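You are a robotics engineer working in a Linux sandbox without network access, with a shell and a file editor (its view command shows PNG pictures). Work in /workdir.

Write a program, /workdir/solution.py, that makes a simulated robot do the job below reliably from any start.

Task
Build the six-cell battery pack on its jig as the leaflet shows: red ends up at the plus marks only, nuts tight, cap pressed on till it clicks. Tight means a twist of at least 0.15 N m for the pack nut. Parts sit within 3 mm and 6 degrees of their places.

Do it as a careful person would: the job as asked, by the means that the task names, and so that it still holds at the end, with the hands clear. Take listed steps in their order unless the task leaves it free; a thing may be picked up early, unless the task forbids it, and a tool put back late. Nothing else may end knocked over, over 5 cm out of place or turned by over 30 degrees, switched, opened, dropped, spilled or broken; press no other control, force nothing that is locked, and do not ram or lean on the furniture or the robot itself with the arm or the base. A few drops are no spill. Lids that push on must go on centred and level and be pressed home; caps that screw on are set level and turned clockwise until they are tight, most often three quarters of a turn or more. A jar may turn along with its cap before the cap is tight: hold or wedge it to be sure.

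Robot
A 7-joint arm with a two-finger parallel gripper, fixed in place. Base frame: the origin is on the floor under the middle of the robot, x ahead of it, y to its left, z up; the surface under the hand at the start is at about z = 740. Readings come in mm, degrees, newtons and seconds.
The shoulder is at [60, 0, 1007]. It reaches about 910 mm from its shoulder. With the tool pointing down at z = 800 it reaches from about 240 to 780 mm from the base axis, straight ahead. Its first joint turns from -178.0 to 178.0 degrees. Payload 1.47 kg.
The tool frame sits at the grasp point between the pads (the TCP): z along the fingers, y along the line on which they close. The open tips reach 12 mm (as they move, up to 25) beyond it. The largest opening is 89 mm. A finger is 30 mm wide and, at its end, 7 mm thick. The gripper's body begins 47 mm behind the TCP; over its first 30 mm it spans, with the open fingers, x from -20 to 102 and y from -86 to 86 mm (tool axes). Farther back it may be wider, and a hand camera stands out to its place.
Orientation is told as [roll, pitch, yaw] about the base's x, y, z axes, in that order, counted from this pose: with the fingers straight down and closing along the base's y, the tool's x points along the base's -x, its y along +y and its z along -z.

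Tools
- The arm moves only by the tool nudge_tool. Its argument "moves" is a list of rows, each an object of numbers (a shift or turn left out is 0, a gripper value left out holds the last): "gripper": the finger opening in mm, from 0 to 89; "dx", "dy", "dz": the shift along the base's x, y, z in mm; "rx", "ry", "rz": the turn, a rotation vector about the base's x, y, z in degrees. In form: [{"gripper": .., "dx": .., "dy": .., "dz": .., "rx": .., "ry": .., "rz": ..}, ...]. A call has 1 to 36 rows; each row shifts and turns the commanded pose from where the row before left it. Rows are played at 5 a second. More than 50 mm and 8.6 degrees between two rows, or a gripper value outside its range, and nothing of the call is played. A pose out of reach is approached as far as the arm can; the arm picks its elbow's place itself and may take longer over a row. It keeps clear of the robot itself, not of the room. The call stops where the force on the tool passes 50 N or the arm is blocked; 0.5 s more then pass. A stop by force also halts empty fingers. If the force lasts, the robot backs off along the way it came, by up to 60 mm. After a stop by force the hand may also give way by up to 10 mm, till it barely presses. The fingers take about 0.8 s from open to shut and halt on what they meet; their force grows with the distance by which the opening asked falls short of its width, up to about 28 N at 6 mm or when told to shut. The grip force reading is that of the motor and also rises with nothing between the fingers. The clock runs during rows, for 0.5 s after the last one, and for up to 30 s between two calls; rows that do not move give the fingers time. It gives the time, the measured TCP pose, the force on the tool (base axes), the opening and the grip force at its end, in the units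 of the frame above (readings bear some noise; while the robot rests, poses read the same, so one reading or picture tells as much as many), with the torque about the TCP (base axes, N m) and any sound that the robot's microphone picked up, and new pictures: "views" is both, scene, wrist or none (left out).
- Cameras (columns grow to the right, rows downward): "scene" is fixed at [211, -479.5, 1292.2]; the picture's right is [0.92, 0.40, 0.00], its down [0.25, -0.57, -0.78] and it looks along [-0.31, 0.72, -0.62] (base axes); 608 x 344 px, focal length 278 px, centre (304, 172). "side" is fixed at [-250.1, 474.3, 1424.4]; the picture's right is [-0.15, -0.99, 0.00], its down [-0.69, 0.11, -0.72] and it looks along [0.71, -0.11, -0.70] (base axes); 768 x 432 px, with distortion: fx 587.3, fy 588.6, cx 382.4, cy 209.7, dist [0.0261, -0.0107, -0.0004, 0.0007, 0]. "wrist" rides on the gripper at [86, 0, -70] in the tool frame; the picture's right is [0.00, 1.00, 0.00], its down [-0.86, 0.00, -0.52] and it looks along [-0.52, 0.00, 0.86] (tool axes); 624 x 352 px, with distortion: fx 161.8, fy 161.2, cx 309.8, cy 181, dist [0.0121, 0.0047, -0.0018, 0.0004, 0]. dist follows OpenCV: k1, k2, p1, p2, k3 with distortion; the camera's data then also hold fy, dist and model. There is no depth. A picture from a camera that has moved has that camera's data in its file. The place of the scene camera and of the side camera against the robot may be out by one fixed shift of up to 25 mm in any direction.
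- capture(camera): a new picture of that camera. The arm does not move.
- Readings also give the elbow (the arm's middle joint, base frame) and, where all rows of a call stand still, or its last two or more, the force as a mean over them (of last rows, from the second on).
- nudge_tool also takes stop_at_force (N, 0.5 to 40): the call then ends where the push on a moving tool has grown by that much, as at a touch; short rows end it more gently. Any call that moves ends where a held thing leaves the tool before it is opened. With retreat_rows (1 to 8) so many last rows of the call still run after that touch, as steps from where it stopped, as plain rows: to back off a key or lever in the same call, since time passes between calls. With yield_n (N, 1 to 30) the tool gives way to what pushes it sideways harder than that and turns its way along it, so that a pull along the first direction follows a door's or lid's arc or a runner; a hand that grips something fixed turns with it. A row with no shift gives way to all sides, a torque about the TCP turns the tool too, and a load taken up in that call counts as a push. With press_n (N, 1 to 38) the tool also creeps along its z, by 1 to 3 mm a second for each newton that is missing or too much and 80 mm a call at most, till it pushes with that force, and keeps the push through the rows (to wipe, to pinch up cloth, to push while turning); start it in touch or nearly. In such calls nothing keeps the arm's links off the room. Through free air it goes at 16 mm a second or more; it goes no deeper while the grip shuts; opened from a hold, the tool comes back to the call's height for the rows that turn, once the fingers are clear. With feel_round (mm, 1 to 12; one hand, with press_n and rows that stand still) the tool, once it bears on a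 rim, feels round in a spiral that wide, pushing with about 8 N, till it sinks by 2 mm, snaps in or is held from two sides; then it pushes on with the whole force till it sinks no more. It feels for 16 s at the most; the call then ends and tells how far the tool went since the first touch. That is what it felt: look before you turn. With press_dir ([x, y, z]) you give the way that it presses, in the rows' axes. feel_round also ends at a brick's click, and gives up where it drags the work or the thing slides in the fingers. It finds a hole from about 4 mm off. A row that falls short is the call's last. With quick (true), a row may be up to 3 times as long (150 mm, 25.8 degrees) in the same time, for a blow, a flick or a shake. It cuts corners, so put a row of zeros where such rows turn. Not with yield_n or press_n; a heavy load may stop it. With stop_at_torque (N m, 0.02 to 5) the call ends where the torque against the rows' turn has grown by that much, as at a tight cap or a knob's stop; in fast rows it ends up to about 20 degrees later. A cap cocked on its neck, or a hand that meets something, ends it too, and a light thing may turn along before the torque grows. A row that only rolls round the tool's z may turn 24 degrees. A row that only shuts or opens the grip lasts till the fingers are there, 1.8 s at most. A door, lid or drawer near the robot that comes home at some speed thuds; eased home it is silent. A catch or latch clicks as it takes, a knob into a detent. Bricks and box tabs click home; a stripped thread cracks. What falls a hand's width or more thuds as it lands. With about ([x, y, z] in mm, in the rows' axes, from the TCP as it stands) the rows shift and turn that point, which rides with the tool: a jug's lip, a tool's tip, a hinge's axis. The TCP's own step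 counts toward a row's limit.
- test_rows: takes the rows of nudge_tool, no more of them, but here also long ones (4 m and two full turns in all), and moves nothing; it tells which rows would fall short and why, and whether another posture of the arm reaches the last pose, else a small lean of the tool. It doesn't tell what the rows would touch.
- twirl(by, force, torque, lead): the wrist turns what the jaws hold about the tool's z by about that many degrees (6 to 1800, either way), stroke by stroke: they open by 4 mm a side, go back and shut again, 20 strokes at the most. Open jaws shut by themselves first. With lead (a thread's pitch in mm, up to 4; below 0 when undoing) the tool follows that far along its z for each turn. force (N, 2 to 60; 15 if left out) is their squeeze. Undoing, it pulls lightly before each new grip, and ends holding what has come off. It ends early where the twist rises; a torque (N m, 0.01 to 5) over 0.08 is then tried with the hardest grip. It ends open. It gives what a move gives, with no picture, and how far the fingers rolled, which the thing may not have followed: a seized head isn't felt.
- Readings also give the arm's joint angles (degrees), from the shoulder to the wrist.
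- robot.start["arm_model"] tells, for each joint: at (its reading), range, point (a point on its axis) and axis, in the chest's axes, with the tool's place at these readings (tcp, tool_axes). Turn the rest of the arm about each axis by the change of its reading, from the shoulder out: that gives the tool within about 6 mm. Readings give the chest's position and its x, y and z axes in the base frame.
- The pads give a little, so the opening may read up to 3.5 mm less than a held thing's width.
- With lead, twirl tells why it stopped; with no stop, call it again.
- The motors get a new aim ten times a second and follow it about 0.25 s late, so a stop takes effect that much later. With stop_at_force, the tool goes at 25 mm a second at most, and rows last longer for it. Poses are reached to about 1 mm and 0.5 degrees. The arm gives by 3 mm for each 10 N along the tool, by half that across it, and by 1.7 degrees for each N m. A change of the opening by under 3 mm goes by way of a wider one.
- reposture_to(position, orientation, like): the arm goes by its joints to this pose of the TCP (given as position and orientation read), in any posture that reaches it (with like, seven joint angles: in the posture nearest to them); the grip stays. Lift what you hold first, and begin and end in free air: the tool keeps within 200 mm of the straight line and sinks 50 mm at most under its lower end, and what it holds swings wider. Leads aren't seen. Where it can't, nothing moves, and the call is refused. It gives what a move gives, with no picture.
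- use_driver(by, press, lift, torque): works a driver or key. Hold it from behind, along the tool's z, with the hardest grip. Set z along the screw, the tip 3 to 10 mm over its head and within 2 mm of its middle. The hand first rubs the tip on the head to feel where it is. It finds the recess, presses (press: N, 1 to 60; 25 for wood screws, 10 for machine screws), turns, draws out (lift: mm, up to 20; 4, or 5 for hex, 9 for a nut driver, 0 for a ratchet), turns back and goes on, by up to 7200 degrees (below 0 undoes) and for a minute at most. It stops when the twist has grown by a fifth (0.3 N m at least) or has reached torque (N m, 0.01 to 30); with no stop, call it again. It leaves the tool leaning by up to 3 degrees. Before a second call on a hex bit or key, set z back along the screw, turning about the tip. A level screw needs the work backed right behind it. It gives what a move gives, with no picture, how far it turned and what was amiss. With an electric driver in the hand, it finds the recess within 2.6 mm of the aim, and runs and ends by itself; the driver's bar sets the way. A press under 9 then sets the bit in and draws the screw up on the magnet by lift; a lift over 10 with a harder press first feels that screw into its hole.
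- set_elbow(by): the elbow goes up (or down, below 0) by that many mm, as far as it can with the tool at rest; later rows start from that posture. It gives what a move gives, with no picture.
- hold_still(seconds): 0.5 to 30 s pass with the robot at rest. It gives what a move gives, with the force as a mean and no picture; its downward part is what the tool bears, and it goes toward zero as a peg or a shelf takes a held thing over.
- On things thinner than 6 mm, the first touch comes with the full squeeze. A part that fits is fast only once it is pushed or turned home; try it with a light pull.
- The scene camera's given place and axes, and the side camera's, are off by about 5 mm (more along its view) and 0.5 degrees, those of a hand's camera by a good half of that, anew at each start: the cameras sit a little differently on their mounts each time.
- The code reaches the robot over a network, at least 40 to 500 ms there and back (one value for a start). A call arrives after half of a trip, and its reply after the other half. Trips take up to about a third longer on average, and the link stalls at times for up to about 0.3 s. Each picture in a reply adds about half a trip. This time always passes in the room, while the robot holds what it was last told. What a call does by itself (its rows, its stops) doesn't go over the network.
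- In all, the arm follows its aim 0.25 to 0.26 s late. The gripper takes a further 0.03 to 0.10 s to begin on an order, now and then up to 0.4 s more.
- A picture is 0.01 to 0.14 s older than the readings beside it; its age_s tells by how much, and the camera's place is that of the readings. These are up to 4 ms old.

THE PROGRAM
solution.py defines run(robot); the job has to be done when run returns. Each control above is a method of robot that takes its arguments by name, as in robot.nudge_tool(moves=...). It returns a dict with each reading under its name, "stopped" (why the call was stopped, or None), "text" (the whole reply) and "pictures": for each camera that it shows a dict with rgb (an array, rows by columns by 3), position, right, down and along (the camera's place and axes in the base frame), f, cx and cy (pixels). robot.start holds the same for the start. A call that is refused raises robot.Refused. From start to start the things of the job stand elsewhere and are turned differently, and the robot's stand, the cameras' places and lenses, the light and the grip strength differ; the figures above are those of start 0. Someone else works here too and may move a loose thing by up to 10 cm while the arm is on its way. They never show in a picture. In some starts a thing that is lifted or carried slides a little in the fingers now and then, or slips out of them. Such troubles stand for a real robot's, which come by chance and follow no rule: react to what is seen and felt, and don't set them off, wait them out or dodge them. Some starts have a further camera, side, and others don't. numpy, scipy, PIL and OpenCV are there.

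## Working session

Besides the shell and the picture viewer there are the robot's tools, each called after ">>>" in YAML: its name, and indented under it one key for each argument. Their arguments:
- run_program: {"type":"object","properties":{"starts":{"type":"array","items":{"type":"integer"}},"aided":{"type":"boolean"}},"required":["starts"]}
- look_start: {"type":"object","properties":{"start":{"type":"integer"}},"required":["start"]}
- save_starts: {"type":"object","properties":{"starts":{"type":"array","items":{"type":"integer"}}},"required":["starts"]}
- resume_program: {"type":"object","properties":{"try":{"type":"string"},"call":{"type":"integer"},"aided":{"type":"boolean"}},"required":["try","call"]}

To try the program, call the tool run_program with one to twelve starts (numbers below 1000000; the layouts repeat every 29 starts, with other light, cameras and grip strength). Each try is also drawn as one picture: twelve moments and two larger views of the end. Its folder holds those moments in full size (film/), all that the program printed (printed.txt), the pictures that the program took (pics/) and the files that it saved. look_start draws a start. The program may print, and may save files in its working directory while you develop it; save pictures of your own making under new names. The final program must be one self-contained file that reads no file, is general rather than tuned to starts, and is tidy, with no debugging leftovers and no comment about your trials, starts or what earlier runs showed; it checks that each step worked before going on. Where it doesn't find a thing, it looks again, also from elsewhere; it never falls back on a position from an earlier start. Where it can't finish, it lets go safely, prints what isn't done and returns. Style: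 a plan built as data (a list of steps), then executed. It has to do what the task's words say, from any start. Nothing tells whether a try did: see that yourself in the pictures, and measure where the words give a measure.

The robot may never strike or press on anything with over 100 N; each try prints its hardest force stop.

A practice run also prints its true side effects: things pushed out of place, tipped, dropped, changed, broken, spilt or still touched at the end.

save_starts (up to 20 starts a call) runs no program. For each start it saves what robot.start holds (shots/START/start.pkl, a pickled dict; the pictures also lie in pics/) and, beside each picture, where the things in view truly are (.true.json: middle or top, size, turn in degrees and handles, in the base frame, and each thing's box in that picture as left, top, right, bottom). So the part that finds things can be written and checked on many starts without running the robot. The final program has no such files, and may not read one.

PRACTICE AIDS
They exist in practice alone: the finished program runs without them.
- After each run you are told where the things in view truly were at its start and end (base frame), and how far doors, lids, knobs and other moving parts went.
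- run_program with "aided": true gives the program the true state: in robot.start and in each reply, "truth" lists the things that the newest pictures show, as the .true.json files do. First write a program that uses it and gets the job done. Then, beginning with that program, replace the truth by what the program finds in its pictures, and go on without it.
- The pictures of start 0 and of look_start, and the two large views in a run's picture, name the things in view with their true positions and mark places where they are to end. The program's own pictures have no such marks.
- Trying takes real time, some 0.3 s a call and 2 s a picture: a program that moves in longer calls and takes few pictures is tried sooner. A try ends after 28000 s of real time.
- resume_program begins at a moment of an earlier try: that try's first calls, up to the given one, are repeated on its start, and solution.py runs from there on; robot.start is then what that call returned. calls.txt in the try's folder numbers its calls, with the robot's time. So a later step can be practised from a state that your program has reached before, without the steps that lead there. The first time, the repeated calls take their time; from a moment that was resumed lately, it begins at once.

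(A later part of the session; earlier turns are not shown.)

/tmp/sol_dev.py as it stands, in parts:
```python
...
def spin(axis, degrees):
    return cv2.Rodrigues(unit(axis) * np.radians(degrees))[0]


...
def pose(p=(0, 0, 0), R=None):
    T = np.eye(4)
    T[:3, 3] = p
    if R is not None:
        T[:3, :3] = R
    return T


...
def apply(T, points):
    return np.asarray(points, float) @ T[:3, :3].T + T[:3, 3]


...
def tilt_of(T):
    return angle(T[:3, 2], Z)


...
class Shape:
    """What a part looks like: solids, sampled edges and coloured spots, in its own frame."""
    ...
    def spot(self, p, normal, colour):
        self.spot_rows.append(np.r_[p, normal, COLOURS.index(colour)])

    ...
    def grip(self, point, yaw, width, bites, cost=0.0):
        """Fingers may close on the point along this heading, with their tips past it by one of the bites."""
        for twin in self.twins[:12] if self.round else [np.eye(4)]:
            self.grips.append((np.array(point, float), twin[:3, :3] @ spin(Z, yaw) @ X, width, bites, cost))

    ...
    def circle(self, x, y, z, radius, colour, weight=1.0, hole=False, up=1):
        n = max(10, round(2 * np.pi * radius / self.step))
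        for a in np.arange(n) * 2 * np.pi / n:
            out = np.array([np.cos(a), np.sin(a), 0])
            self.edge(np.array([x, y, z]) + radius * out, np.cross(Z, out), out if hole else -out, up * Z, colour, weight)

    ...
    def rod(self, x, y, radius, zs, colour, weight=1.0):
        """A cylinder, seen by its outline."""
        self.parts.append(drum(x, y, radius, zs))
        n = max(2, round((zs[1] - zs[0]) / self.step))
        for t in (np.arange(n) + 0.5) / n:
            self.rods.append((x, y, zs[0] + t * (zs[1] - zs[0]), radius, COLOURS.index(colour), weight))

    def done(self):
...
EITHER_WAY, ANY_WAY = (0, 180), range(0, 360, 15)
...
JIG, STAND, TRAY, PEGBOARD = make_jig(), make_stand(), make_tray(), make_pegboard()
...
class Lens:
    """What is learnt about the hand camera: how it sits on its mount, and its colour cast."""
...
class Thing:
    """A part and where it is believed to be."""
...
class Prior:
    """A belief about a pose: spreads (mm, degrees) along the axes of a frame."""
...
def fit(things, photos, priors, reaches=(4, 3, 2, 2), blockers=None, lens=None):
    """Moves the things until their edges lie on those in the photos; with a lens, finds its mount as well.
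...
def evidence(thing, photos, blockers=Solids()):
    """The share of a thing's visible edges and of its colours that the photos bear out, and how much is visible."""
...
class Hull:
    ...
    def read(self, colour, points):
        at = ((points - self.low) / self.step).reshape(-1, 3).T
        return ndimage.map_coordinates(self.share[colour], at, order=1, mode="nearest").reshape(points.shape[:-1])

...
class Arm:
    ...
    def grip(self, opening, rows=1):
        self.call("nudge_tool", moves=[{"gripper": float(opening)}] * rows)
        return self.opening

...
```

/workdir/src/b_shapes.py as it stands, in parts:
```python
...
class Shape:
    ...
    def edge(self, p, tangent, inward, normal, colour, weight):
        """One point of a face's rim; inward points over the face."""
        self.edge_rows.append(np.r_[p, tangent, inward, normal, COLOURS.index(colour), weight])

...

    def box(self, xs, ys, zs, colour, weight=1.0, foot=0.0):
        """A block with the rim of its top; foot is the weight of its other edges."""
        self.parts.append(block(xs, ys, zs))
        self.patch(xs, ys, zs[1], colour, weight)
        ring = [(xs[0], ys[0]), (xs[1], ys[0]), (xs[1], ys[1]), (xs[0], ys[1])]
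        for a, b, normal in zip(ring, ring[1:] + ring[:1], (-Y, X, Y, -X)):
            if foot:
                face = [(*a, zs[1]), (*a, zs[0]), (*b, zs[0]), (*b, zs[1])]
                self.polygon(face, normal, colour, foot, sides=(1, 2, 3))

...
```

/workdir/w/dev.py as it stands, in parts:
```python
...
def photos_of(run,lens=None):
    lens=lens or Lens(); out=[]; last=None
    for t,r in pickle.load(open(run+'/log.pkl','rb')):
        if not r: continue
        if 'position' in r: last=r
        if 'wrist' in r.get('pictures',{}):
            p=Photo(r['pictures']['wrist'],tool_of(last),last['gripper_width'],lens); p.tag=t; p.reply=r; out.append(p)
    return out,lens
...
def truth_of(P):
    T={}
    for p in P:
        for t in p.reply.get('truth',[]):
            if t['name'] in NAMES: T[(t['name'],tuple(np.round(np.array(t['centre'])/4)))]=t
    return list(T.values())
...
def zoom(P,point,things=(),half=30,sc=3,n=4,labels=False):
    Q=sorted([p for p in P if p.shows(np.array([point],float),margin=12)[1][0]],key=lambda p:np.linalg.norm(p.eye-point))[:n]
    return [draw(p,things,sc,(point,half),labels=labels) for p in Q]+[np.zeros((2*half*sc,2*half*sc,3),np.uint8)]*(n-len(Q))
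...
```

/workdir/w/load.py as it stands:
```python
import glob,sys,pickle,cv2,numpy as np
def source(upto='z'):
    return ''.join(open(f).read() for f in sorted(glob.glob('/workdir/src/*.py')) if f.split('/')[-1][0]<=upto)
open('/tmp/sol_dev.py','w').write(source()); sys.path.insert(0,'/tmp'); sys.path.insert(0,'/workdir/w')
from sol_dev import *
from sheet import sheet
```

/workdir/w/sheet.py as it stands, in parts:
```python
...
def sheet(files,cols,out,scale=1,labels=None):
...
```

```bash
cd /workdir && cat src/g_scout.py; echo ------; cat w/mk.sh w/hook.py w/xp.py; echo ------; cat w/dev.py
```

```text
# ---------------------------------------------------------------- looking

# Camera places in the jig's frame, the camera's side, and its pitch. Each high one gives a stereo pair.
SURVEY = (((-30, -110, 280), 180, 25), ((-250, -110, 300), 180, 25), ((-220, 30, 300), 180, 30),
          ((-70, -20, 190), 180, 5), ((70, -20, 190), 0, 5), ((60, 30, 280), 0, 20), ((200, -100, 300), 0, 25))
CAMERA_AXES = np.array([[0.0, 1.0, 0.0], [-0.86, 0.0, -0.52], [-0.52, 0.0, 0.86]])
SURE = 0.42


class Scout(Mover):
    """Finds the things with the hand camera and keeps track of them."""

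    def photo(self):
        """Takes a photo, and doubts the things that it should show but doesn't."""
        photo = self.arm.photo()
        if self.held:
            self.held.T = self.arm.tool @ inverse(self.hold)
        for thing in self.bench.others(self.held):
            if not thing.placed and np.linalg.norm(thing.middle - photo.eye) < 260:
                edges, colours, amount = evidence(thing, [photo], solids_of(self.bench.others(thing)))
                thing.doubtful |= amount > 25 and edges < 0.25 and colours < 0.4
        return photo

    def look(self, targets, count=2, beyond=72.0, subject=None, facing=None):
        """Photos of the target points from well separated sides, with them so far beyond the fingers."""
        point = (targets.min(0) + targets.max(0)) / 2
        outward = self.kinematics.bearing(point)
        views, costs = [], []
        for side, pitch, out in grid(range(-140, 141, 28), (0, 20, -15, 40), (0, 60, -60, 120, -120)):
            R = hand_axes(outward + side, pitch)
            views.append(pose(point - R @ (10, 0, beyond) + spin(Z, outward) @ (out, 0, 0), R))
            costs.append(abs(pitch) / 25 + abs(out) / 30)
        costs = costs + self.kinematics.strain(views)
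        eyes = np.array([apply(T, CAMERA) for T in views])
        if facing is not None:
            costs += 25 * np.maximum(0.75 - unit(eyes - point) @ facing, 0)
        obstacles, blockers = self.bench.obstacles(), solids_of(self.bench.others(subject))
        hand, photos = finger_solids(OPEN) + PALM, []
        for _ in range(count):
            order = costs + [gap(T, self.arm.aim)[1] / 120 for T in views]
            for photo in photos:
                order += [max(55 - angle(eye - point, photo.eye - point), 0) / 6 for eye in eyes]
            best = (np.inf, None)
            for i in np.argsort(order):
                if order[i] >= best[0]:
                    break
                q = (apply(inverse(views[i]), targets) - CAMERA) @ CAMERA_AXES.T
                seen = (np.abs(q[:, :2]) < q[:, 2:] * (1.5, 0.85)).all(1)
                seen &= ~(blockers + hand.at(views[i])).hide(eyes[i], targets)
                cost = order[i] + 12 * (1 - seen.mean())
                if cost < best[0] and obstacles.gaps(hand_solids(OPEN), [views[i]]).min() > 14:
                    best = (cost, views[i])
            if best[1] is not None:
                self.travel(best[1], OPEN)
                photos.append(self.photo())
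        if not photos and beyond < 200:
            return self.look(targets, count, beyond + 50, subject, facing)
        return photos

    def look_at(self, thing, count=2):
        return self.look(apply(thing.T, thing.shape.spots[:, :3]), count, subject=thing)

    def spot_jig(self, photos, centre, reach):
        """The best match for the jig; where its arrow is hidden, that is taken to face the robot."""
        best = Thing(JIG, level(centre))
        for _, T in Hull(photos, centre, reach, 4, 20).guesses(JIG, 4):
            for twin in (T, T @ level((0, 0, 0), 180)):
                jig = Thing(JIG, twin)
                fit([jig], photos, [Prior(on_bench(jig).T, (8, 8, 1), (0.1, 0.1, 5))])
                edges, colours, _ = evidence(jig, photos)
                jig.score = edges + 0.3 * colours + 0.03 * np.sign(jig.T[:2, 1] @ jig.T[:2, 3]) - 0.03
                best = max(best, jig, key=lambda thing: thing.score)
        return best

    def find_jig(self):
        """Rises to a good posture and looks round from there until it sees the jig."""
        arm, shoulder = self.arm, self.kinematics.shoulder
        jig = self.spot_jig([arm.photo(arm.robot.start)], (400, 100, TABLE), 520)
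        rise = max(1040 - arm.aim[2, 3], 0)
        arm.follow([shifted(arm.aim, rise * share * Z) for share in np.linspace(0, 1, int(rise / 40) + 2)], OPEN)
        first = np.clip(self.kinematics.bearing(arm.aim[:3, 3]), -20, 50)
        for bearing in (first, 45, 10, -25):
            T = pose(shoulder * (1, 1, 0) + spin(Z, bearing) @ (400, 0, 1020), hand_axes(bearing + 90, 20))
            arm.reposture(T) if bearing is first else arm.glide(T)
            if jig.score < 0.75:
                jig = max(jig, self.spot_jig([arm.photo()], (400, 100, TABLE), 520), key=lambda thing: thing.score)
            if jig.score >= 0.75:
                break
        if jig.score < 0.6:
            raise Trouble("the jig wasn't found")
        self.bench.jig, self.bench.things = jig, [jig]

    def sweep_bench(self):
        """Photos of all the bench round the jig, and its stereo pairs."""
        jig, photos, pairs = self.bench.jig, [], []
        for place, side, pitch in SURVEY:
            R = hand_axes(heading(jig.T[:3, 0]) + side, pitch)
            views = [pose(apply(jig.T, place + step * Y) - R @ CAMERA, R) for step in ((0, 50) if place[2] > 200 else (0,))]
            if self.kinematics.solve(views)[1].min() > -5:
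                for T in views:
                    self.travel(T, OPEN)
                    photos.append(self.arm.photo())
                if len(views) == 2:
                    pairs.append(photos[-2:])
        return photos, pairs

    def calibrate(self, photos):
        """Finds the jig's place and the camera's mount together, from several first guesses."""
        jig, lens, tries = self.bench.jig, self.arm.lens, []
        start = self.spot_jig(photos, jig.middle, 220).T
        for x, y in grid((-5, 0, 5), (-3, 3)):
            jig.T, lens.mount = start @ pose((x, y, 0)), np.eye(4)
            fit([jig], photos, [on_bench(jig)], (8, 6, 5, 4, 3, 2, 2), lens=lens)
            tries.append((evidence(jig, photos)[0], jig.T, lens.mount))
        jig.score, jig.T, lens.mount = max(tries, key=lambda entry: entry[0])
        if jig.score < 0.5:
            raise Trouble("the jig isn't seen clearly")

    def survey(self):
        """Calibrates the camera on the jig, and takes stock of the parts and of all that stands about."""
        bench, jig = self.bench, self.bench.jig
        photos, pairs = self.sweep_bench()
        self.calibrate(photos)
        for pair in pairs:
            bench.add_clutter(stereo(*pair), photos)
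        hull = Hull(photos, jig.middle, 400, 4)
        bench.map_bare(hull)
        bench.things = [jig]
        for shape, count, tries in KIT:
            found = detect(shape, tries, hull, photos, bench.things)
            found.sort(key=lambda thing: np.linalg.norm(thing.middle - jig.middle) > 375)
            bench.leads[shape] = [thing.T for thing in found[count:count + 5]]
            bench.things += found[:count]
            for thing in found[:count]:
                thing.doubtful = bool(shape.grips) and thing.score < 0.55
            if shape.grips:
                bench.missing += [Thing(shape, None) for _ in range(len(found), count)]
        firm = [thing for thing in bench.things if thing.score > 0.55 and not thing.shape.small]
        priors = [Prior(thing.T, 2, 0.5) if thing.shape.grips else on_bench(thing) for thing in firm]
        fit(firm, photos, priors, (3, 2, 2), [solids_of(bench.others(thing)) for thing in firm], self.arm.lens)
        for thing in bench.things:
            if not thing.doubtful:
                bench.claim(thing)

    def examine(self, thing, T):
        """Looks closely for the thing at and round T; if it is there, notes its pose and gives the photos."""
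        shape, bench = thing.shape, self.bench
        for _ in range(3):
            guess = Thing(shape, T)
            photos = self.look(apply(T, shape.spots[:, :3]), 3 if shape.small else 2, subject=thing)
            hull = Hull(photos, guess.middle, 130, 3)
            found = detect(shape, 2, hull, photos, bench.others(thing), [T])
            found = [other for other in found if other.score > 0.7 * SURE and other.likeness > 0.25]
            self.log("examine", thing, guess, found)
            if not found:
                return None
            T = found[0].T
            if np.linalg.norm(found[0].middle - guess.middle) < 25:
                if found[0].score < SURE:
                    return None
                thing.T, thing.score, thing.doubtful = T, found[0].score, False
                bench.claim(thing)
                return photos
        return None

    def leads(self, thing):
        """Poses in which the thing may be: as last known, then from ever wider looks."""
        shape, bench = thing.shape, self.bench
        if thing.T is not None:
            last = thing.middle
            yield thing.T
            photos = self.look(last[None], 3, 170)
            found = detect(shape, 4, Hull(photos, last, 240, 3), photos, bench.others(thing))
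            yield from [other.T for other in found[:3] if other.score > SURE]
        while bench.leads[shape]:
            yield bench.leads[shape].pop(0)
        photos, _ = self.sweep_bench()
        found = detect(shape, 12, Hull(photos, bench.jig.middle, 440, 4), photos, bench.others(thing))
        yield from [other.T for other in found[:6]]

    def locate(self, thing):
        """Finds a loose thing, and gives close photos of it."""
        for T in self.leads(thing):
            photos = self.examine(thing, T)
            if photos:
                if thing in self.bench.missing:
                    self.bench.missing.remove(thing)
                    self.bench.things.append(thing)
                return photos
            if thing in self.bench.things:
                self.bench.things.remove(thing)
                self.bench.missing.append(thing)
        thing.T = None
        raise Trouble(f"the {thing.shape.name} wasn't found")

    def settle_doubts(self):
        for thing in [thing for thing in self.bench.things if thing.doubtful]:
            try:
                self.locate(thing)
            except Trouble as trouble:
                print(trouble)

    def log(self, *what):
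        pass
------
#!/bin/bash
cat /workdir/src/*.py /workdir/w/hook.py /workdir/w/xp.py /workdir/w/$1 > /workdir/solution.py


import pickle as _pickle
class Spy:
    """dev only: logs every call"""
    def __init__(s,robot):
        s._r=robot; s.start=robot.start; s.Refused=robot.Refused; s.log=[('start',robot.start)]; s.tag=''; s.verbose=False
    def __getattr__(s,name):
        f=getattr(s._r,name)
        def g(**k):
            r=f(**k); r['_call']=(name,{a:b for a,b in k.items() if a!='moves'},len(k.get('moves',[]))); s.log.append((s.tag,r))
            if s.verbose and 'position' in r:
                std=('time_s','position','orientation','force','wrist_torque','gripper_width','grasp_force','joint angles','stopped','text','pictures','elbow','chest position','chest axes','truth','arm_model','_call','mean force',"joints allow a turn about the tool's z of")
                print('#%d'%(len(s.log)-1),s.tag,name[:5],r['time_s'],r['position'],r['orientation'],'F',r.get('mean force',r['force']),'T',r['wrist_torque'],'w',r['gripper_width'],r['grasp_force'],(r['stopped'] or '')[:70],{a:b for a,b in r.items() if a not in std} or '')
            return r
        return g
    def save(s): _pickle.dump(s.log,open('log.pkl','wb'))
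def desc(T): return '%s yaw %.2f tilt %.2f'%(np.round(T[:3,3],2),heading(T[:3,0]),tilt_of(T))
def run(robot):
    spy=Spy(robot)
    try: experiment(spy)
    finally: spy.save()
NAMES={'cell holder':'holder','battery cell':'cell','cell spacer':'spacer','contact board':'board','pack nut':'nut','connector cap':'cap','cell stand':'cell stand','nut board':'nut tray','pack parts board':'parts tray'}
def versus(th,reply):
    c=[t for t in reply.get('truth',[]) if NAMES.get(t['name'])==th.shape.name]
    if not c: return '? tilt %.0f'%tilt_of(th.T)
    t=min(c,key=lambda t:np.linalg.norm(th.middle-t['centre'])); d=th.middle-t['centre']
    if np.linalg.norm(d)>15: return 'FALSE'
    return 'd%s dyaw %.0f tilt %.0f/%d'%(np.round(d,1),wrap(heading(th.T[:3,0])-t['yaw']) if not th.shape.round else 0,tilt_of(th.T),t['tilt'])
def resume(spy,s=0,mount=((-0.03,0.65,5.15),(-0.10,-0.16,0.026))):
    import pickle
    st=pickle.load(open('/workdir/shots/%d/start.pkl'%s,'rb'))
    spy.start=dict(st,**{k:v for k,v in spy.start.items() if k!='pictures'})
    arm=Arm(spy)
    arm.lens.mount=pose(mount[0],Rotation.from_rotvec(mount[1],degrees=True).as_matrix())
    return arm
def tr(r,keys): return [(t['name'][:9],t['centre'],t['yaw'],t['tilt']) for t in r.get('truth',[]) if any(k in t['name'] for k in keys)]
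def show(r,keys=('pack nut','contact','cap')): print('>>',' | '.join(l for l in r['text'].splitlines() if not l.startswith(('chest','elbow','truth','force','grasp_f'))),'\n   ',tr(r,keys))
------
from load import *
from scipy.spatial.transform import Rotation as Rot
R0=np.diag([-1.,1.,-1.])
def tool_of(r): return pose(r['position'],Rot.from_euler('xyz',r['orientation'],degrees=True).as_matrix()@R0)
def photos_of(run,lens=None):
    lens=lens or Lens(); out=[]; last=None
    for t,r in pickle.load(open(run+'/log.pkl','rb')):
        if not r: continue
        if 'position' in r: last=r
        if 'wrist' in r.get('pictures',{}):
            p=Photo(r['pictures']['wrist'],tool_of(last),last['gripper_width'],lens); p.tag=t; p.reply=r; out.append(p)
    return out,lens
PAL=np.array([[255,0,0],[255,128,0],[255,255,0],[0,200,0],[0,0,255],[0,0,0],[220,220,220],[160,150,110],[110,140,160],[255,0,255]],np.uint8)
def draw(photo,things,sc=2,crop=None,blockers=Solids(),hand=False,labels=False,gamma=0.75):
    im=PAL[photo.labels] if labels else (255*(photo.rgb/255.)**gamma).astype(np.uint8)
    im=cv2.resize(im[:,:,::-1],None,fx=sc,fy=sc,interpolation=cv2.INTER_NEAREST if labels else cv2.INTER_CUBIC)
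    if hand:
        cs,_=cv2.findContours(cv2.resize(photo.hand.astype(np.uint8),None,fx=sc,fy=sc,interpolation=0),cv2.RETR_LIST,cv2.CHAIN_APPROX_NONE); cv2.drawContours(im,cs,-1,(255,0,255),1)
    for t in things:
        rows=t.shape.outline(apply(inverse(t.T),photo.eye)); px,seen=photo.shows(apply(t.T,rows[:,:3]),t.solids+blockers)
        for u,v in px[seen]:
            cv2.circle(im,(int(((u+.5)*sc-.5)*16),int(((v+.5)*sc-.5)*16)),14,(0,255,0),-1,cv2.LINE_AA,4)
    if crop is not None:
        if len(crop)==2:
            u,v=photo.project(np.array(crop[0],float))[0]; h=crop[1]
            return cv2.getRectSubPix(im,(int(2*h*sc),int(2*h*sc)),(float(np.clip(u,0,623)*sc),float(np.clip(v,0,351)*sc)))
        im=im[int(crop[1]*sc):int(crop[3]*sc),int(crop[0]*sc):int(crop[2]*sc)].copy()
    return im
def desc(T): return '%s yaw %.2f tilt %.2f'%(np.round(T[:3,3],2),heading(T[:3,0]),tilt_of(T))
NAMES={'cell holder':'holder','battery cell':'cell','cell spacer':'spacer','contact board':'board','pack nut':'nut','connector cap':'cap','cell stand':'stand','nut board':'nut tray','pack parts board':'tray'}
def truth_of(P):
    T={}
    for p in P:
        for t in p.reply.get('truth',[]):
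            if t['name'] in NAMES: T[(t['name'],tuple(np.round(np.array(t['centre'])/4)))]=t
    return list(T.values())
def versus(th,TR):
    c=[t for t in TR if NAMES[t['name']]==th.shape.name]
    if not c: return '?'
    t=min(c,key=lambda t:np.linalg.norm(th.middle-t['centre'])); d=th.middle-t['centre']
    if np.linalg.norm(d)>15: return 'FALSE'
    return 'd%s dyaw %.0f tilt %.0f/%d'%(np.round(d,1),wrap(heading(th.T[:3,0])-t['yaw']),tilt_of(th.T),t['tilt'])
def find_jig0(P):
    H=Hull(P,(400,100),520,4,20); out=[]
    for sc,T in H.guesses(JIG,4):
        yaw=heading(T[:3,0])+(180 if T[:2,1]@T[:2,3]<0 else 0)
        j=Thing(JIG,level(np.r_[T[:2,3],740],yaw)); fit([j],P,[Prior(j.T,(8,8,1),(.1,.1,5))],(4,3,2,2)); e=evidence(j,P); out.append((e[0]+0.3*e[1],j))
    return max(out,key=lambda o:o[0])[1]
def ortho(photo,T,xs,ys,z,res=0.5):
    gx,gy=np.meshgrid(np.arange(xs[0],xs[1],res),np.arange(ys[1],ys[0],-res))
    px,_=photo.project(apply(T,np.stack([gx,gy,0*gx+z],-1)))
    im=cv2.remap(photo.rgb,px[...,0].astype(np.float32),px[...,1].astype(np.float32),cv2.INTER_CUBIC)[:,:,::-1].copy()
    for x in range(int(np.ceil(xs[0]/50))*50,xs[1],50):
        cv2.line(im,(int((x-xs[0])/res),0),(int((x-xs[0])/res),6),(0,255,255)); cv2.putText(im,str(x),(int((x-xs[0])/res)+2,26),0,0.35,(0,255,255))
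    for y in range(int(np.ceil(ys[0]/50))*50,ys[1],50):
        cv2.line(im,(0,int((ys[1]-y)/res)),(6,int((ys[1]-y)/res)),(0,255,255)); cv2.putText(im,str(y),(8,int((ys[1]-y)/res)+4),0,0.35,(0,255,255))
    return im
NAMES.update({'cell stand':'cell stand','pack parts board':'parts tray'})
SH={s.name:s for s in (JIG,STAND,TRAY,PEGBOARD,HOLDER,CELL,SPACER,BOARD,NUT,CAP)}
def zoom(P,point,things=(),half=30,sc=3,n=4,labels=False):
    Q=sorted([p for p in P if p.shows(np.array([point],float),margin=12)[1][0]],key=lambda p:np.linalg.norm(p.eye-point))[:n]
    return [draw(p,things,sc,(point,half),labels=labels) for p in Q]+[np.zeros((2*half*sc,2*half*sc,3),np.uint8)]*(n-len(Q))
def photos_at(run,idx,mount=None):
    L=pickle.load(open(run+'/log.pkl','rb')); lens=Lens(); out=[]; last=None
    if mount is not None: lens.mount=mount
    for i,(t,r) in enumerate(L):
        if 'position' in r: last=r
        if i in idx and 'wrist' in r.get('pictures',{}):
            p=Photo(r['pictures']['wrist'],tool_of(last),last['gripper_width'],lens); p.tag=t; p.reply=r; p.i=i; out.append(p)
    return out,lens
```

```bash
cd /workdir/w && cat e14.py; cat load.py; ls ../runs | tail -30; cat t6.py
```

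```text
def experiment(spy):
    S=Scout(spy)
    S.find_jig(); S.survey()
    tr={}
    for _,r in spy.log:
        for t in r.get('truth',[]): tr[tuple(t['centre'])]=t
    for t in tr.values():
        c=np.array(t['centre'])
        if t['name']=='connector cap' and t['tilt']>20:
            cap=S.bench.all(CAP)[0]; spy.tag='cap'
            for sg in (1,-1):
                S.look(c[None],1,55,cap,sg*cap.T[:3,2])
        if t['name']=='pack nut' and t['tilt']>10:
            print(t['centre'],t['yaw'],t['tilt']); spy.tag='nut'; S.look(c[None],3)
    _pickle.dump(([(th.shape.name,th.T) for th in S.bench.things],S.arm.lens.mount,S.bench.clutter),open('world.pkl','wb'))
import glob,sys,pickle,cv2,numpy as np
def source(upto='z'):
    return ''.join(open(f).read() for f in sorted(glob.glob('/workdir/src/*.py')) if f.split('/')[-1][0]<=upto)
open('/tmp/sol_dev.py','w').write(source()); sys.path.insert(0,'/tmp'); sys.path.insert(0,'/workdir/w')
from sol_dev import *
from sheet import sheet
014_start2
014_start26
014_start6
015_start19
015_start24
015_start5
016_start11
016_start12
016_start14
016_start17
016_start2
016_start26
016_start27
017_start0
017_start1
017_start10
017_start11
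017_start12
017_start14
017_start3
017_start7
017_start8
017_start9
018_start14
018_start19
018_start5
018_start7
019_start14
019_start19
019_start5
from dev import *
import time
from t5 import topmap
ims=[]
for run in sorted(glob.glob('../runs/017_*')):
    if len(sys.argv)>1 and run.split('start')[1] not in sys.argv[1:]: continue
    P,lens=photos_of(run); TR=truth_of(P); jig=find_jig0(P[-6:-2]); t=time.time(); P=P[-12:]
    fit([jig],P,[on_bench(jig)],(6,5,4,3,2,2),lens=lens)
    H=Hull(P,jig.T[:3,3],400,4); b=Bench(); b.things=[jig]; out=[]
    for i in (0,2,4,8,10): b.add_clutter(stereo(P[i],P[i+1]),P)
    for shape,n,k in KIT:
        f=detect(shape,k,H,P,b.things); b.things+=f[:n]
        out.append(shape.name[:7]+' '+' '.join('%.2f/%.2f%s'%(th.score,th.likeness,{'F':'F','?':'?'}.get(versus(th,TR)[0],'')+('(%d)'%tilt_of(th.T) if shape.small else '')) for th in f[max(0,n-2):n+1]))
    for th in b.things: b.claim(th)
    out.append(str(lens.mount[:3,3].round(1))+" dz %.1f"%np.median([th.middle[2]-min(TR,key=lambda t:np.linalg.norm(th.middle-t["centre"]))["centre"][2] for th in b.things if th.shape is CELL] if TR else [0]))
    print(run[8:],"%.0fs"%(time.time()-t)," | ".join(out[3:]),"F" in "".join(o.split()[1] for o in out[:3]))
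    ims.append(topmap(np.concatenate([b.clutter+d for d in grid((-2,0,2),(-2,0,2),[0])]+[apply(th.T,th.shape.skin) for th in b.things]),jig.T,3))
    pickle.dump(([(th.shape.name,th.T) for th in b.things],lens.mount),open('/tmp/%s.pkl'%run[8:],'wb'))
sheet(ims,5,'a.png',1)
```

```bash
cd /workdir/w && cat > t7.py <<'E'
from dev import *
ims=[]
for s in (14,19):
    run='../runs/019_start%d'%s
    things,mount,cl=pickle.load(open(run+'/world.pkl','rb'))
    lens=Lens(); lens.mount=mount
    P,lens=photos_of(run,lens); TR=truth_of(P)
    Q=[p for p in P if p.tag=='nut']
    for t in TR:
        if t['name']=='pack nut' and t['tilt']>10:
            print(s,t)
            c=np.array(t['centre'])
            ims+=zoom(Q,c,half=26,sc=6,n=3)+zoom(Q,c,half=26,sc=6,n=3,labels=True)
sheet(ims,3,'a.png',1)
E
python3 t7.py
```

```text
14 {'name': 'pack nut', 'centre': [341.0, 404.0, 752.0], 'size': [23.0, 23.0, 13.0], 'yaw': 59.0, 'tilt': 90, 'foot_top_z': [740.0, 763.0]}
19 {'name': 'pack nut', 'centre': [379.0, -148.0, 748.0], 'size': [23.0, 23.0, 13.0], 'yaw': 124.0, 'tilt': 14, 'foot_top_z': [738.0, 758.0]}
19 {'name': 'pack nut', 'centre': [466.0, -121.0, 751.0], 'size': [23.0, 23.0, 13.0], 'yaw': -75.0, 'tilt': 49, 'foot_top_z': [735.0, 766.0]}
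```

View /workdir/w/a.png

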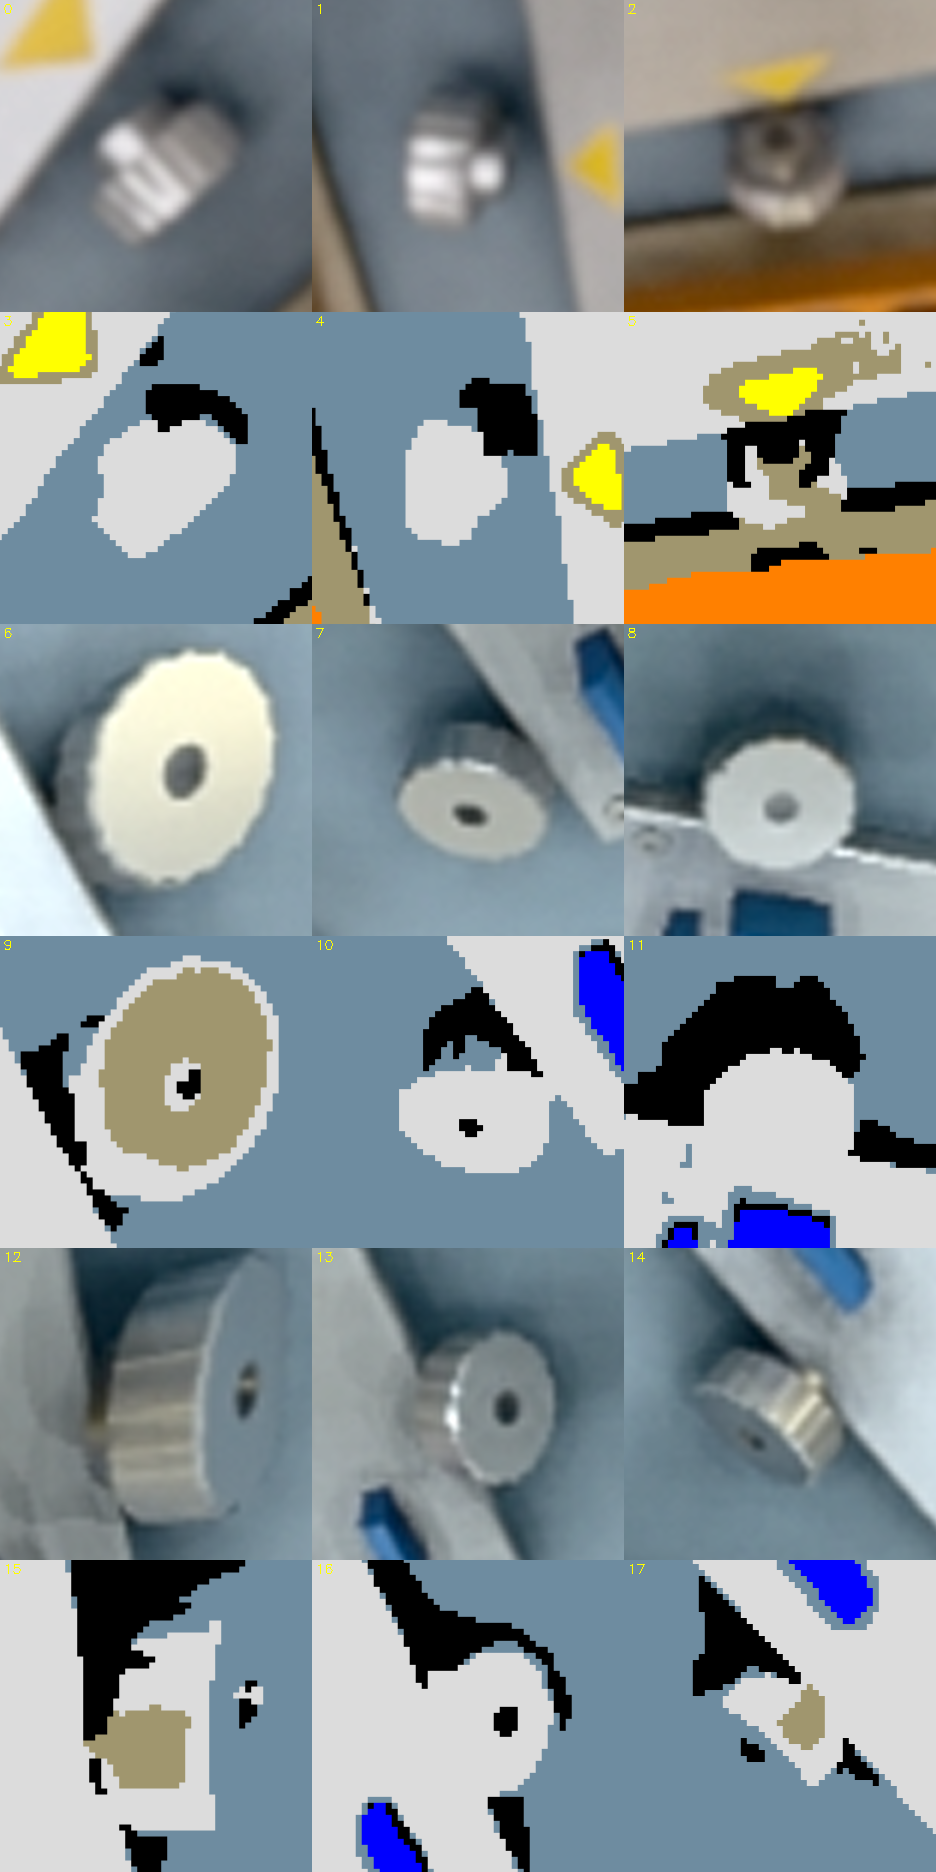

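```bash
cd /workdir/w && cat > t8.py <<'E'
from dev import *
def mk(R,H,cr,ch,hr):
    s = Shape("nut", 2.0, ANY_WAY, (Z, Y, -Z), 4.0)
    s.rod(0, 0, R, (ch, H), "any", 0.6)
    s.rod(0, 0, cr, (0, ch), "any", 0.6)
    s.circle(0, 0, 0, cr, "any", 0.7, up=-1)
    s.circle(0, 0, H, R - 0.3, "any")
    s.circle(0, 0, H, hr, "any", 1.5, hole=True)
    s.circle(0, 0, ch, R - 0.3, "any", up=-1)
    s.circle(0, 0, 0, hr, "any", 1.5, hole=True, up=-1)
    s.spot((0,0,H),Z,'metal'); s.grip((0, 0, 8), 0, 24, (4, 1, -2))
    return s.done()
cases=[]
for s in (14,19):
    run='../runs/019_start%d'%s
    things,mount,cl=pickle.load(open(run+'/world.pkl','rb'))
    lens=Lens(); lens.mount=mount
    P,lens=photos_of(run,lens); TR=truth_of(P)
    Q=[p for p in P if p.tag=='nut']; jig=Thing(JIG,things[0][1])
    for t in TR:
        if t['name']=='pack nut' and t['tilt']>10:
            c=np.array(t['centre']); Q2=sorted(Q,key=lambda p:np.linalg.norm(p.eye-c))[:4]
            best=(0,None); sh=mk(11.7,13,5,4.5,2.4)
            for yaw in range(0,360,15):
                R=spin(Z,yaw)@spin(X,t['tilt']); th=Thing(sh,pose(c-R@sh.middle,R))
                fit([th],Q2,[Prior(th.T,3,6)],(4,3,2,2),[jig.solids]); e=evidence(th,Q2,jig.solids)[0]
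                best=max(best,(e,th.T),key=lambda o:o[0])
            print(s,t['tilt'],best[0],apply(best[1],sh.middle)-c,tilt_of(best[1]))
            cases.append((Q2,jig,best[1]))
base=[11.7,13,5,4.5,2.4]
def ev(par):
    sh=mk(*par); out=[]
    for Q2,jig,T in cases:
        th=Thing(sh,T); fit([th],Q2,[Prior(th.T,3,6)],(3,2,2),[jig.solids]); out.append(evidence(th,Q2,jig.solids)[0])
    return np.round(out,2)
for i,vals in enumerate(((11,11.3,11.7,12,12.3),(12,12.5,13,13.5),(3.5,4,4.5,5,6),(3,4,4.5,5,5.5),(1.8,2.1,2.4,2.7))):
    for v in vals:
        par=list(base); par[i]=v; print(par,ev(par))
sh=mk(*base); ims=[]
for Q2,jig,T in cases:
    th=Thing(sh,T); fit([th],Q2,[Prior(th.T,3,6)],(3,2,2),[jig.solids]); ims+=zoom(Q2,th.middle,[th],half=26,sc=6,n=3)
sheet(ims,3,'a.png',1)
E
python3 t8.py
```

```text
14 90 0.512280555383444 [-1.34992916 -0.12800481 -1.17015932] 87.62313000871055
19 14 0.8356369689960844 [ 0.7639906  -0.75937135  0.17265036] 12.104107716149985
19 49 0.5835569388065501 [ 1.24865181 -0.15099905  0.36138103] 49.416782891881454
[11, 13, 5, 4.5, 2.4] [0.52 0.64 0.57]
[11.3, 13, 5, 4.5, 2.4] [0.55 0.71 0.59]
[11.7, 13, 5, 4.5, 2.4] [0.54 0.83 0.6 ]
[12, 13, 5, 4.5, 2.4] [0.48 0.83 0.61]
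[12.3, 13, 5, 4.5, 2.4] [0.47 0.77 0.58]
[11.7, 12, 5, 4.5, 2.4] [0.54 0.84 0.6 ]
[11.7, 12.5, 5, 4.5, 2.4] [0.53 0.84 0.61]
[11.7, 13, 5, 4.5, 2.4] [0.54 0.83 0.6 ]
[11.7, 13.5, 5, 4.5, 2.4] [0.53 0.83 0.59]
[11.7, 13, 3.5, 4.5, 2.4] [0.52 0.83 0.6 ]
[11.7, 13, 4, 4.5, 2.4] [0.56 0.83 0.6 ]
[11.7, 13, 4.5, 4.5, 2.4] [0.51 0.83 0.6 ]
[11.7, 13, 5, 4.5, 2.4] [0.54 0.83 0.6 ]
[11.7, 13, 6, 4.5, 2.4] [0.52 0.83 0.6 ]
[11.7, 13, 5, 3, 2.4] [0.52 0.83 0.61]
[11.7, 13, 5, 4, 2.4] [0.53 0.83 0.6 ]
[11.7, 13, 5, 4.5, 2.4] [0.54 0.83 0.6 ]
[11.7, 13, 5, 5, 2.4] [0.54 0.84 0.6 ]
[11.7, 13, 5, 5.5, 2.4] [0.53 0.84 0.6 ]
[11.7, 13, 5, 4.5, 1.8] [0.49 0.74 0.57]
[11.7, 13, 5, 4.5, 2.1] [0.48 0.79 0.59]
[11.7, 13, 5, 4.5, 2.4] [0.54 0.83 0.6 ]
[11.7, 13, 5, 4.5, 2.7] [0.55 0.85 0.61]
```

View /workdir/w/a.png

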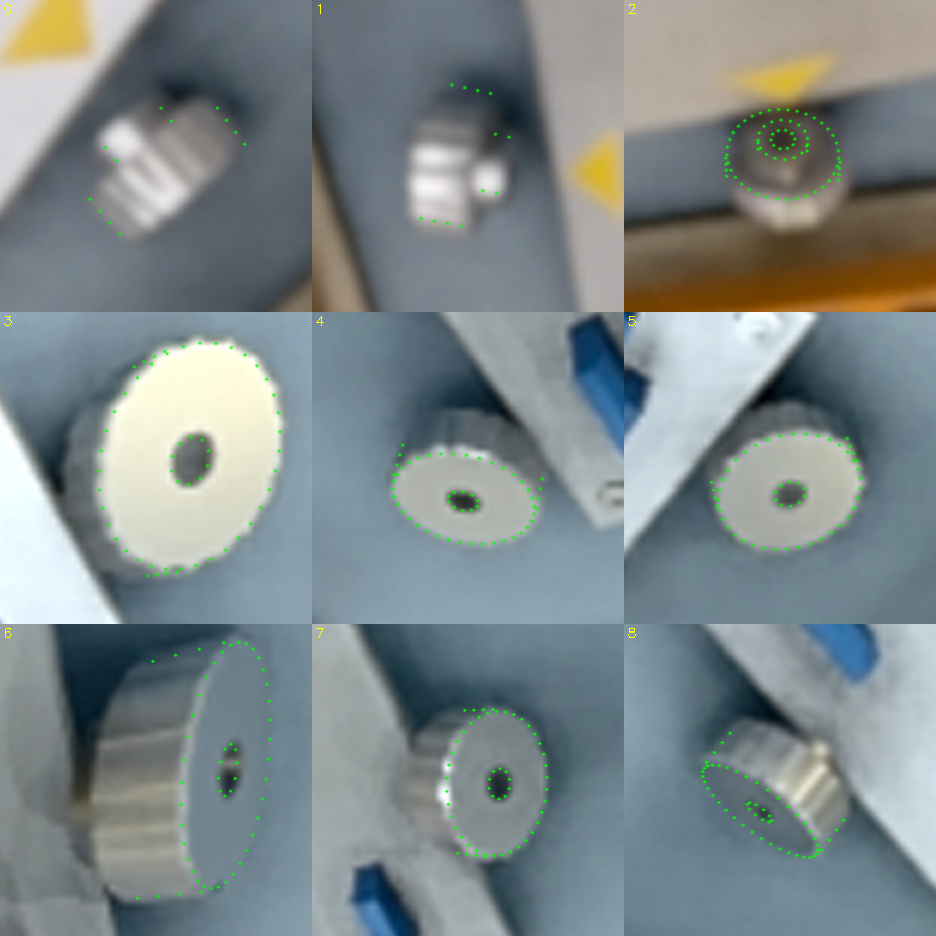

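```bash
cd /workdir && python3 - <<'E'
import re
p='src/b_shapes.py'; s=open(p).read()
s=s.replace('''    def box(self, xs, ys, zs, colour, weight=1.0, foot=0.0):''','''    def hoop(self, z, radius, up, colour, weight):
        """The end of a cylinder's wall; up tells which end."""
        n = max(10, round(2 * np.pi * radius / self.step))
        for a in np.arange(n) * 2 * np.pi / n:
            out = np.array([np.cos(a), np.sin(a), 0])
            self.edge(z * Z + radius * out, np.cross(Z, out), -up * Z, out, colour, weight)

    def box(self, xs, ys, zs, colour, weight=1.0, foot=0.0):''')
open(p,'w').write(s)
p='w/t8.py'; s=open(p).read()
s=s.replace("    s.spot((0,0,H)","    s.hoop(ch,R,-1,'any',0.5); s.hoop(H,R,1,'any',0.5); s.hoop(0,cr,-1,'any',0.5)\n    s.spot((0,0,H)")
s=s.replace("base=[11.7,13,5,4.5,2.4]","base=[11.7,13,4.5,4.5,2.6]").replace("(1.8,2.1,2.4,2.7)","(2.4,2.7,3)").replace("(11,11.3,11.7,12,12.3)","(11.5,11.9)")
open(p,'w').write(s)
E
cd w; python3 t8.py
```

```text
14 90 0.5468180681862673 [-0.30143885  0.61552966 -1.028018  ] 91.9181155826831
19 14 0.7904627736512151 [ 0.74336813 -0.74957167  0.15648619] 12.10266867390733
19 49 0.5635016081143979 [ 1.07475698 -0.18249817  0.33869115] 50.825383267819724
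[11.5, 13, 4.5, 4.5, 2.6] [0.55 0.76 0.59]
[11.9, 13, 4.5, 4.5, 2.6] [0.55 0.81 0.6 ]
[11.7, 12, 4.5, 4.5, 2.6] [0.54 0.8  0.52]
[11.7, 12.5, 4.5, 4.5, 2.6] [0.55 0.8  0.59]
[11.7, 13, 4.5, 4.5, 2.6] [0.55 0.81 0.59]
[11.7, 13.5, 4.5, 4.5, 2.6] [0.54 0.8  0.6 ]
[11.7, 13, 3.5, 4.5, 2.6] [0.57 0.81 0.6 ]
[11.7, 13, 4, 4.5, 2.6] [0.56 0.81 0.6 ]
[11.7, 13, 4.5, 4.5, 2.6] [0.55 0.81 0.59]
[11.7, 13, 5, 4.5, 2.6] [0.54 0.81 0.59]
[11.7, 13, 6, 4.5, 2.6] [0.53 0.81 0.59]
[11.7, 13, 4.5, 3, 2.6] [0.55 0.79 0.58]
[11.7, 13, 4.5, 4, 2.6] [0.57 0.8  0.59]
[11.7, 13, 4.5, 4.5, 2.6] [0.55 0.81 0.59]
[11.7, 13, 4.5, 5, 2.6] [0.52 0.8  0.59]
[11.7, 13, 4.5, 5.5, 2.6] [0.54 0.8  0.57]
[11.7, 13, 4.5, 4.5, 2.4] [0.55 0.79 0.59]
[11.7, 13, 4.5, 4.5, 2.7] [0.55 0.8  0.6 ]
[11.7, 13, 4.5, 4.5, 3] [0.55 0.79 0.61]
```

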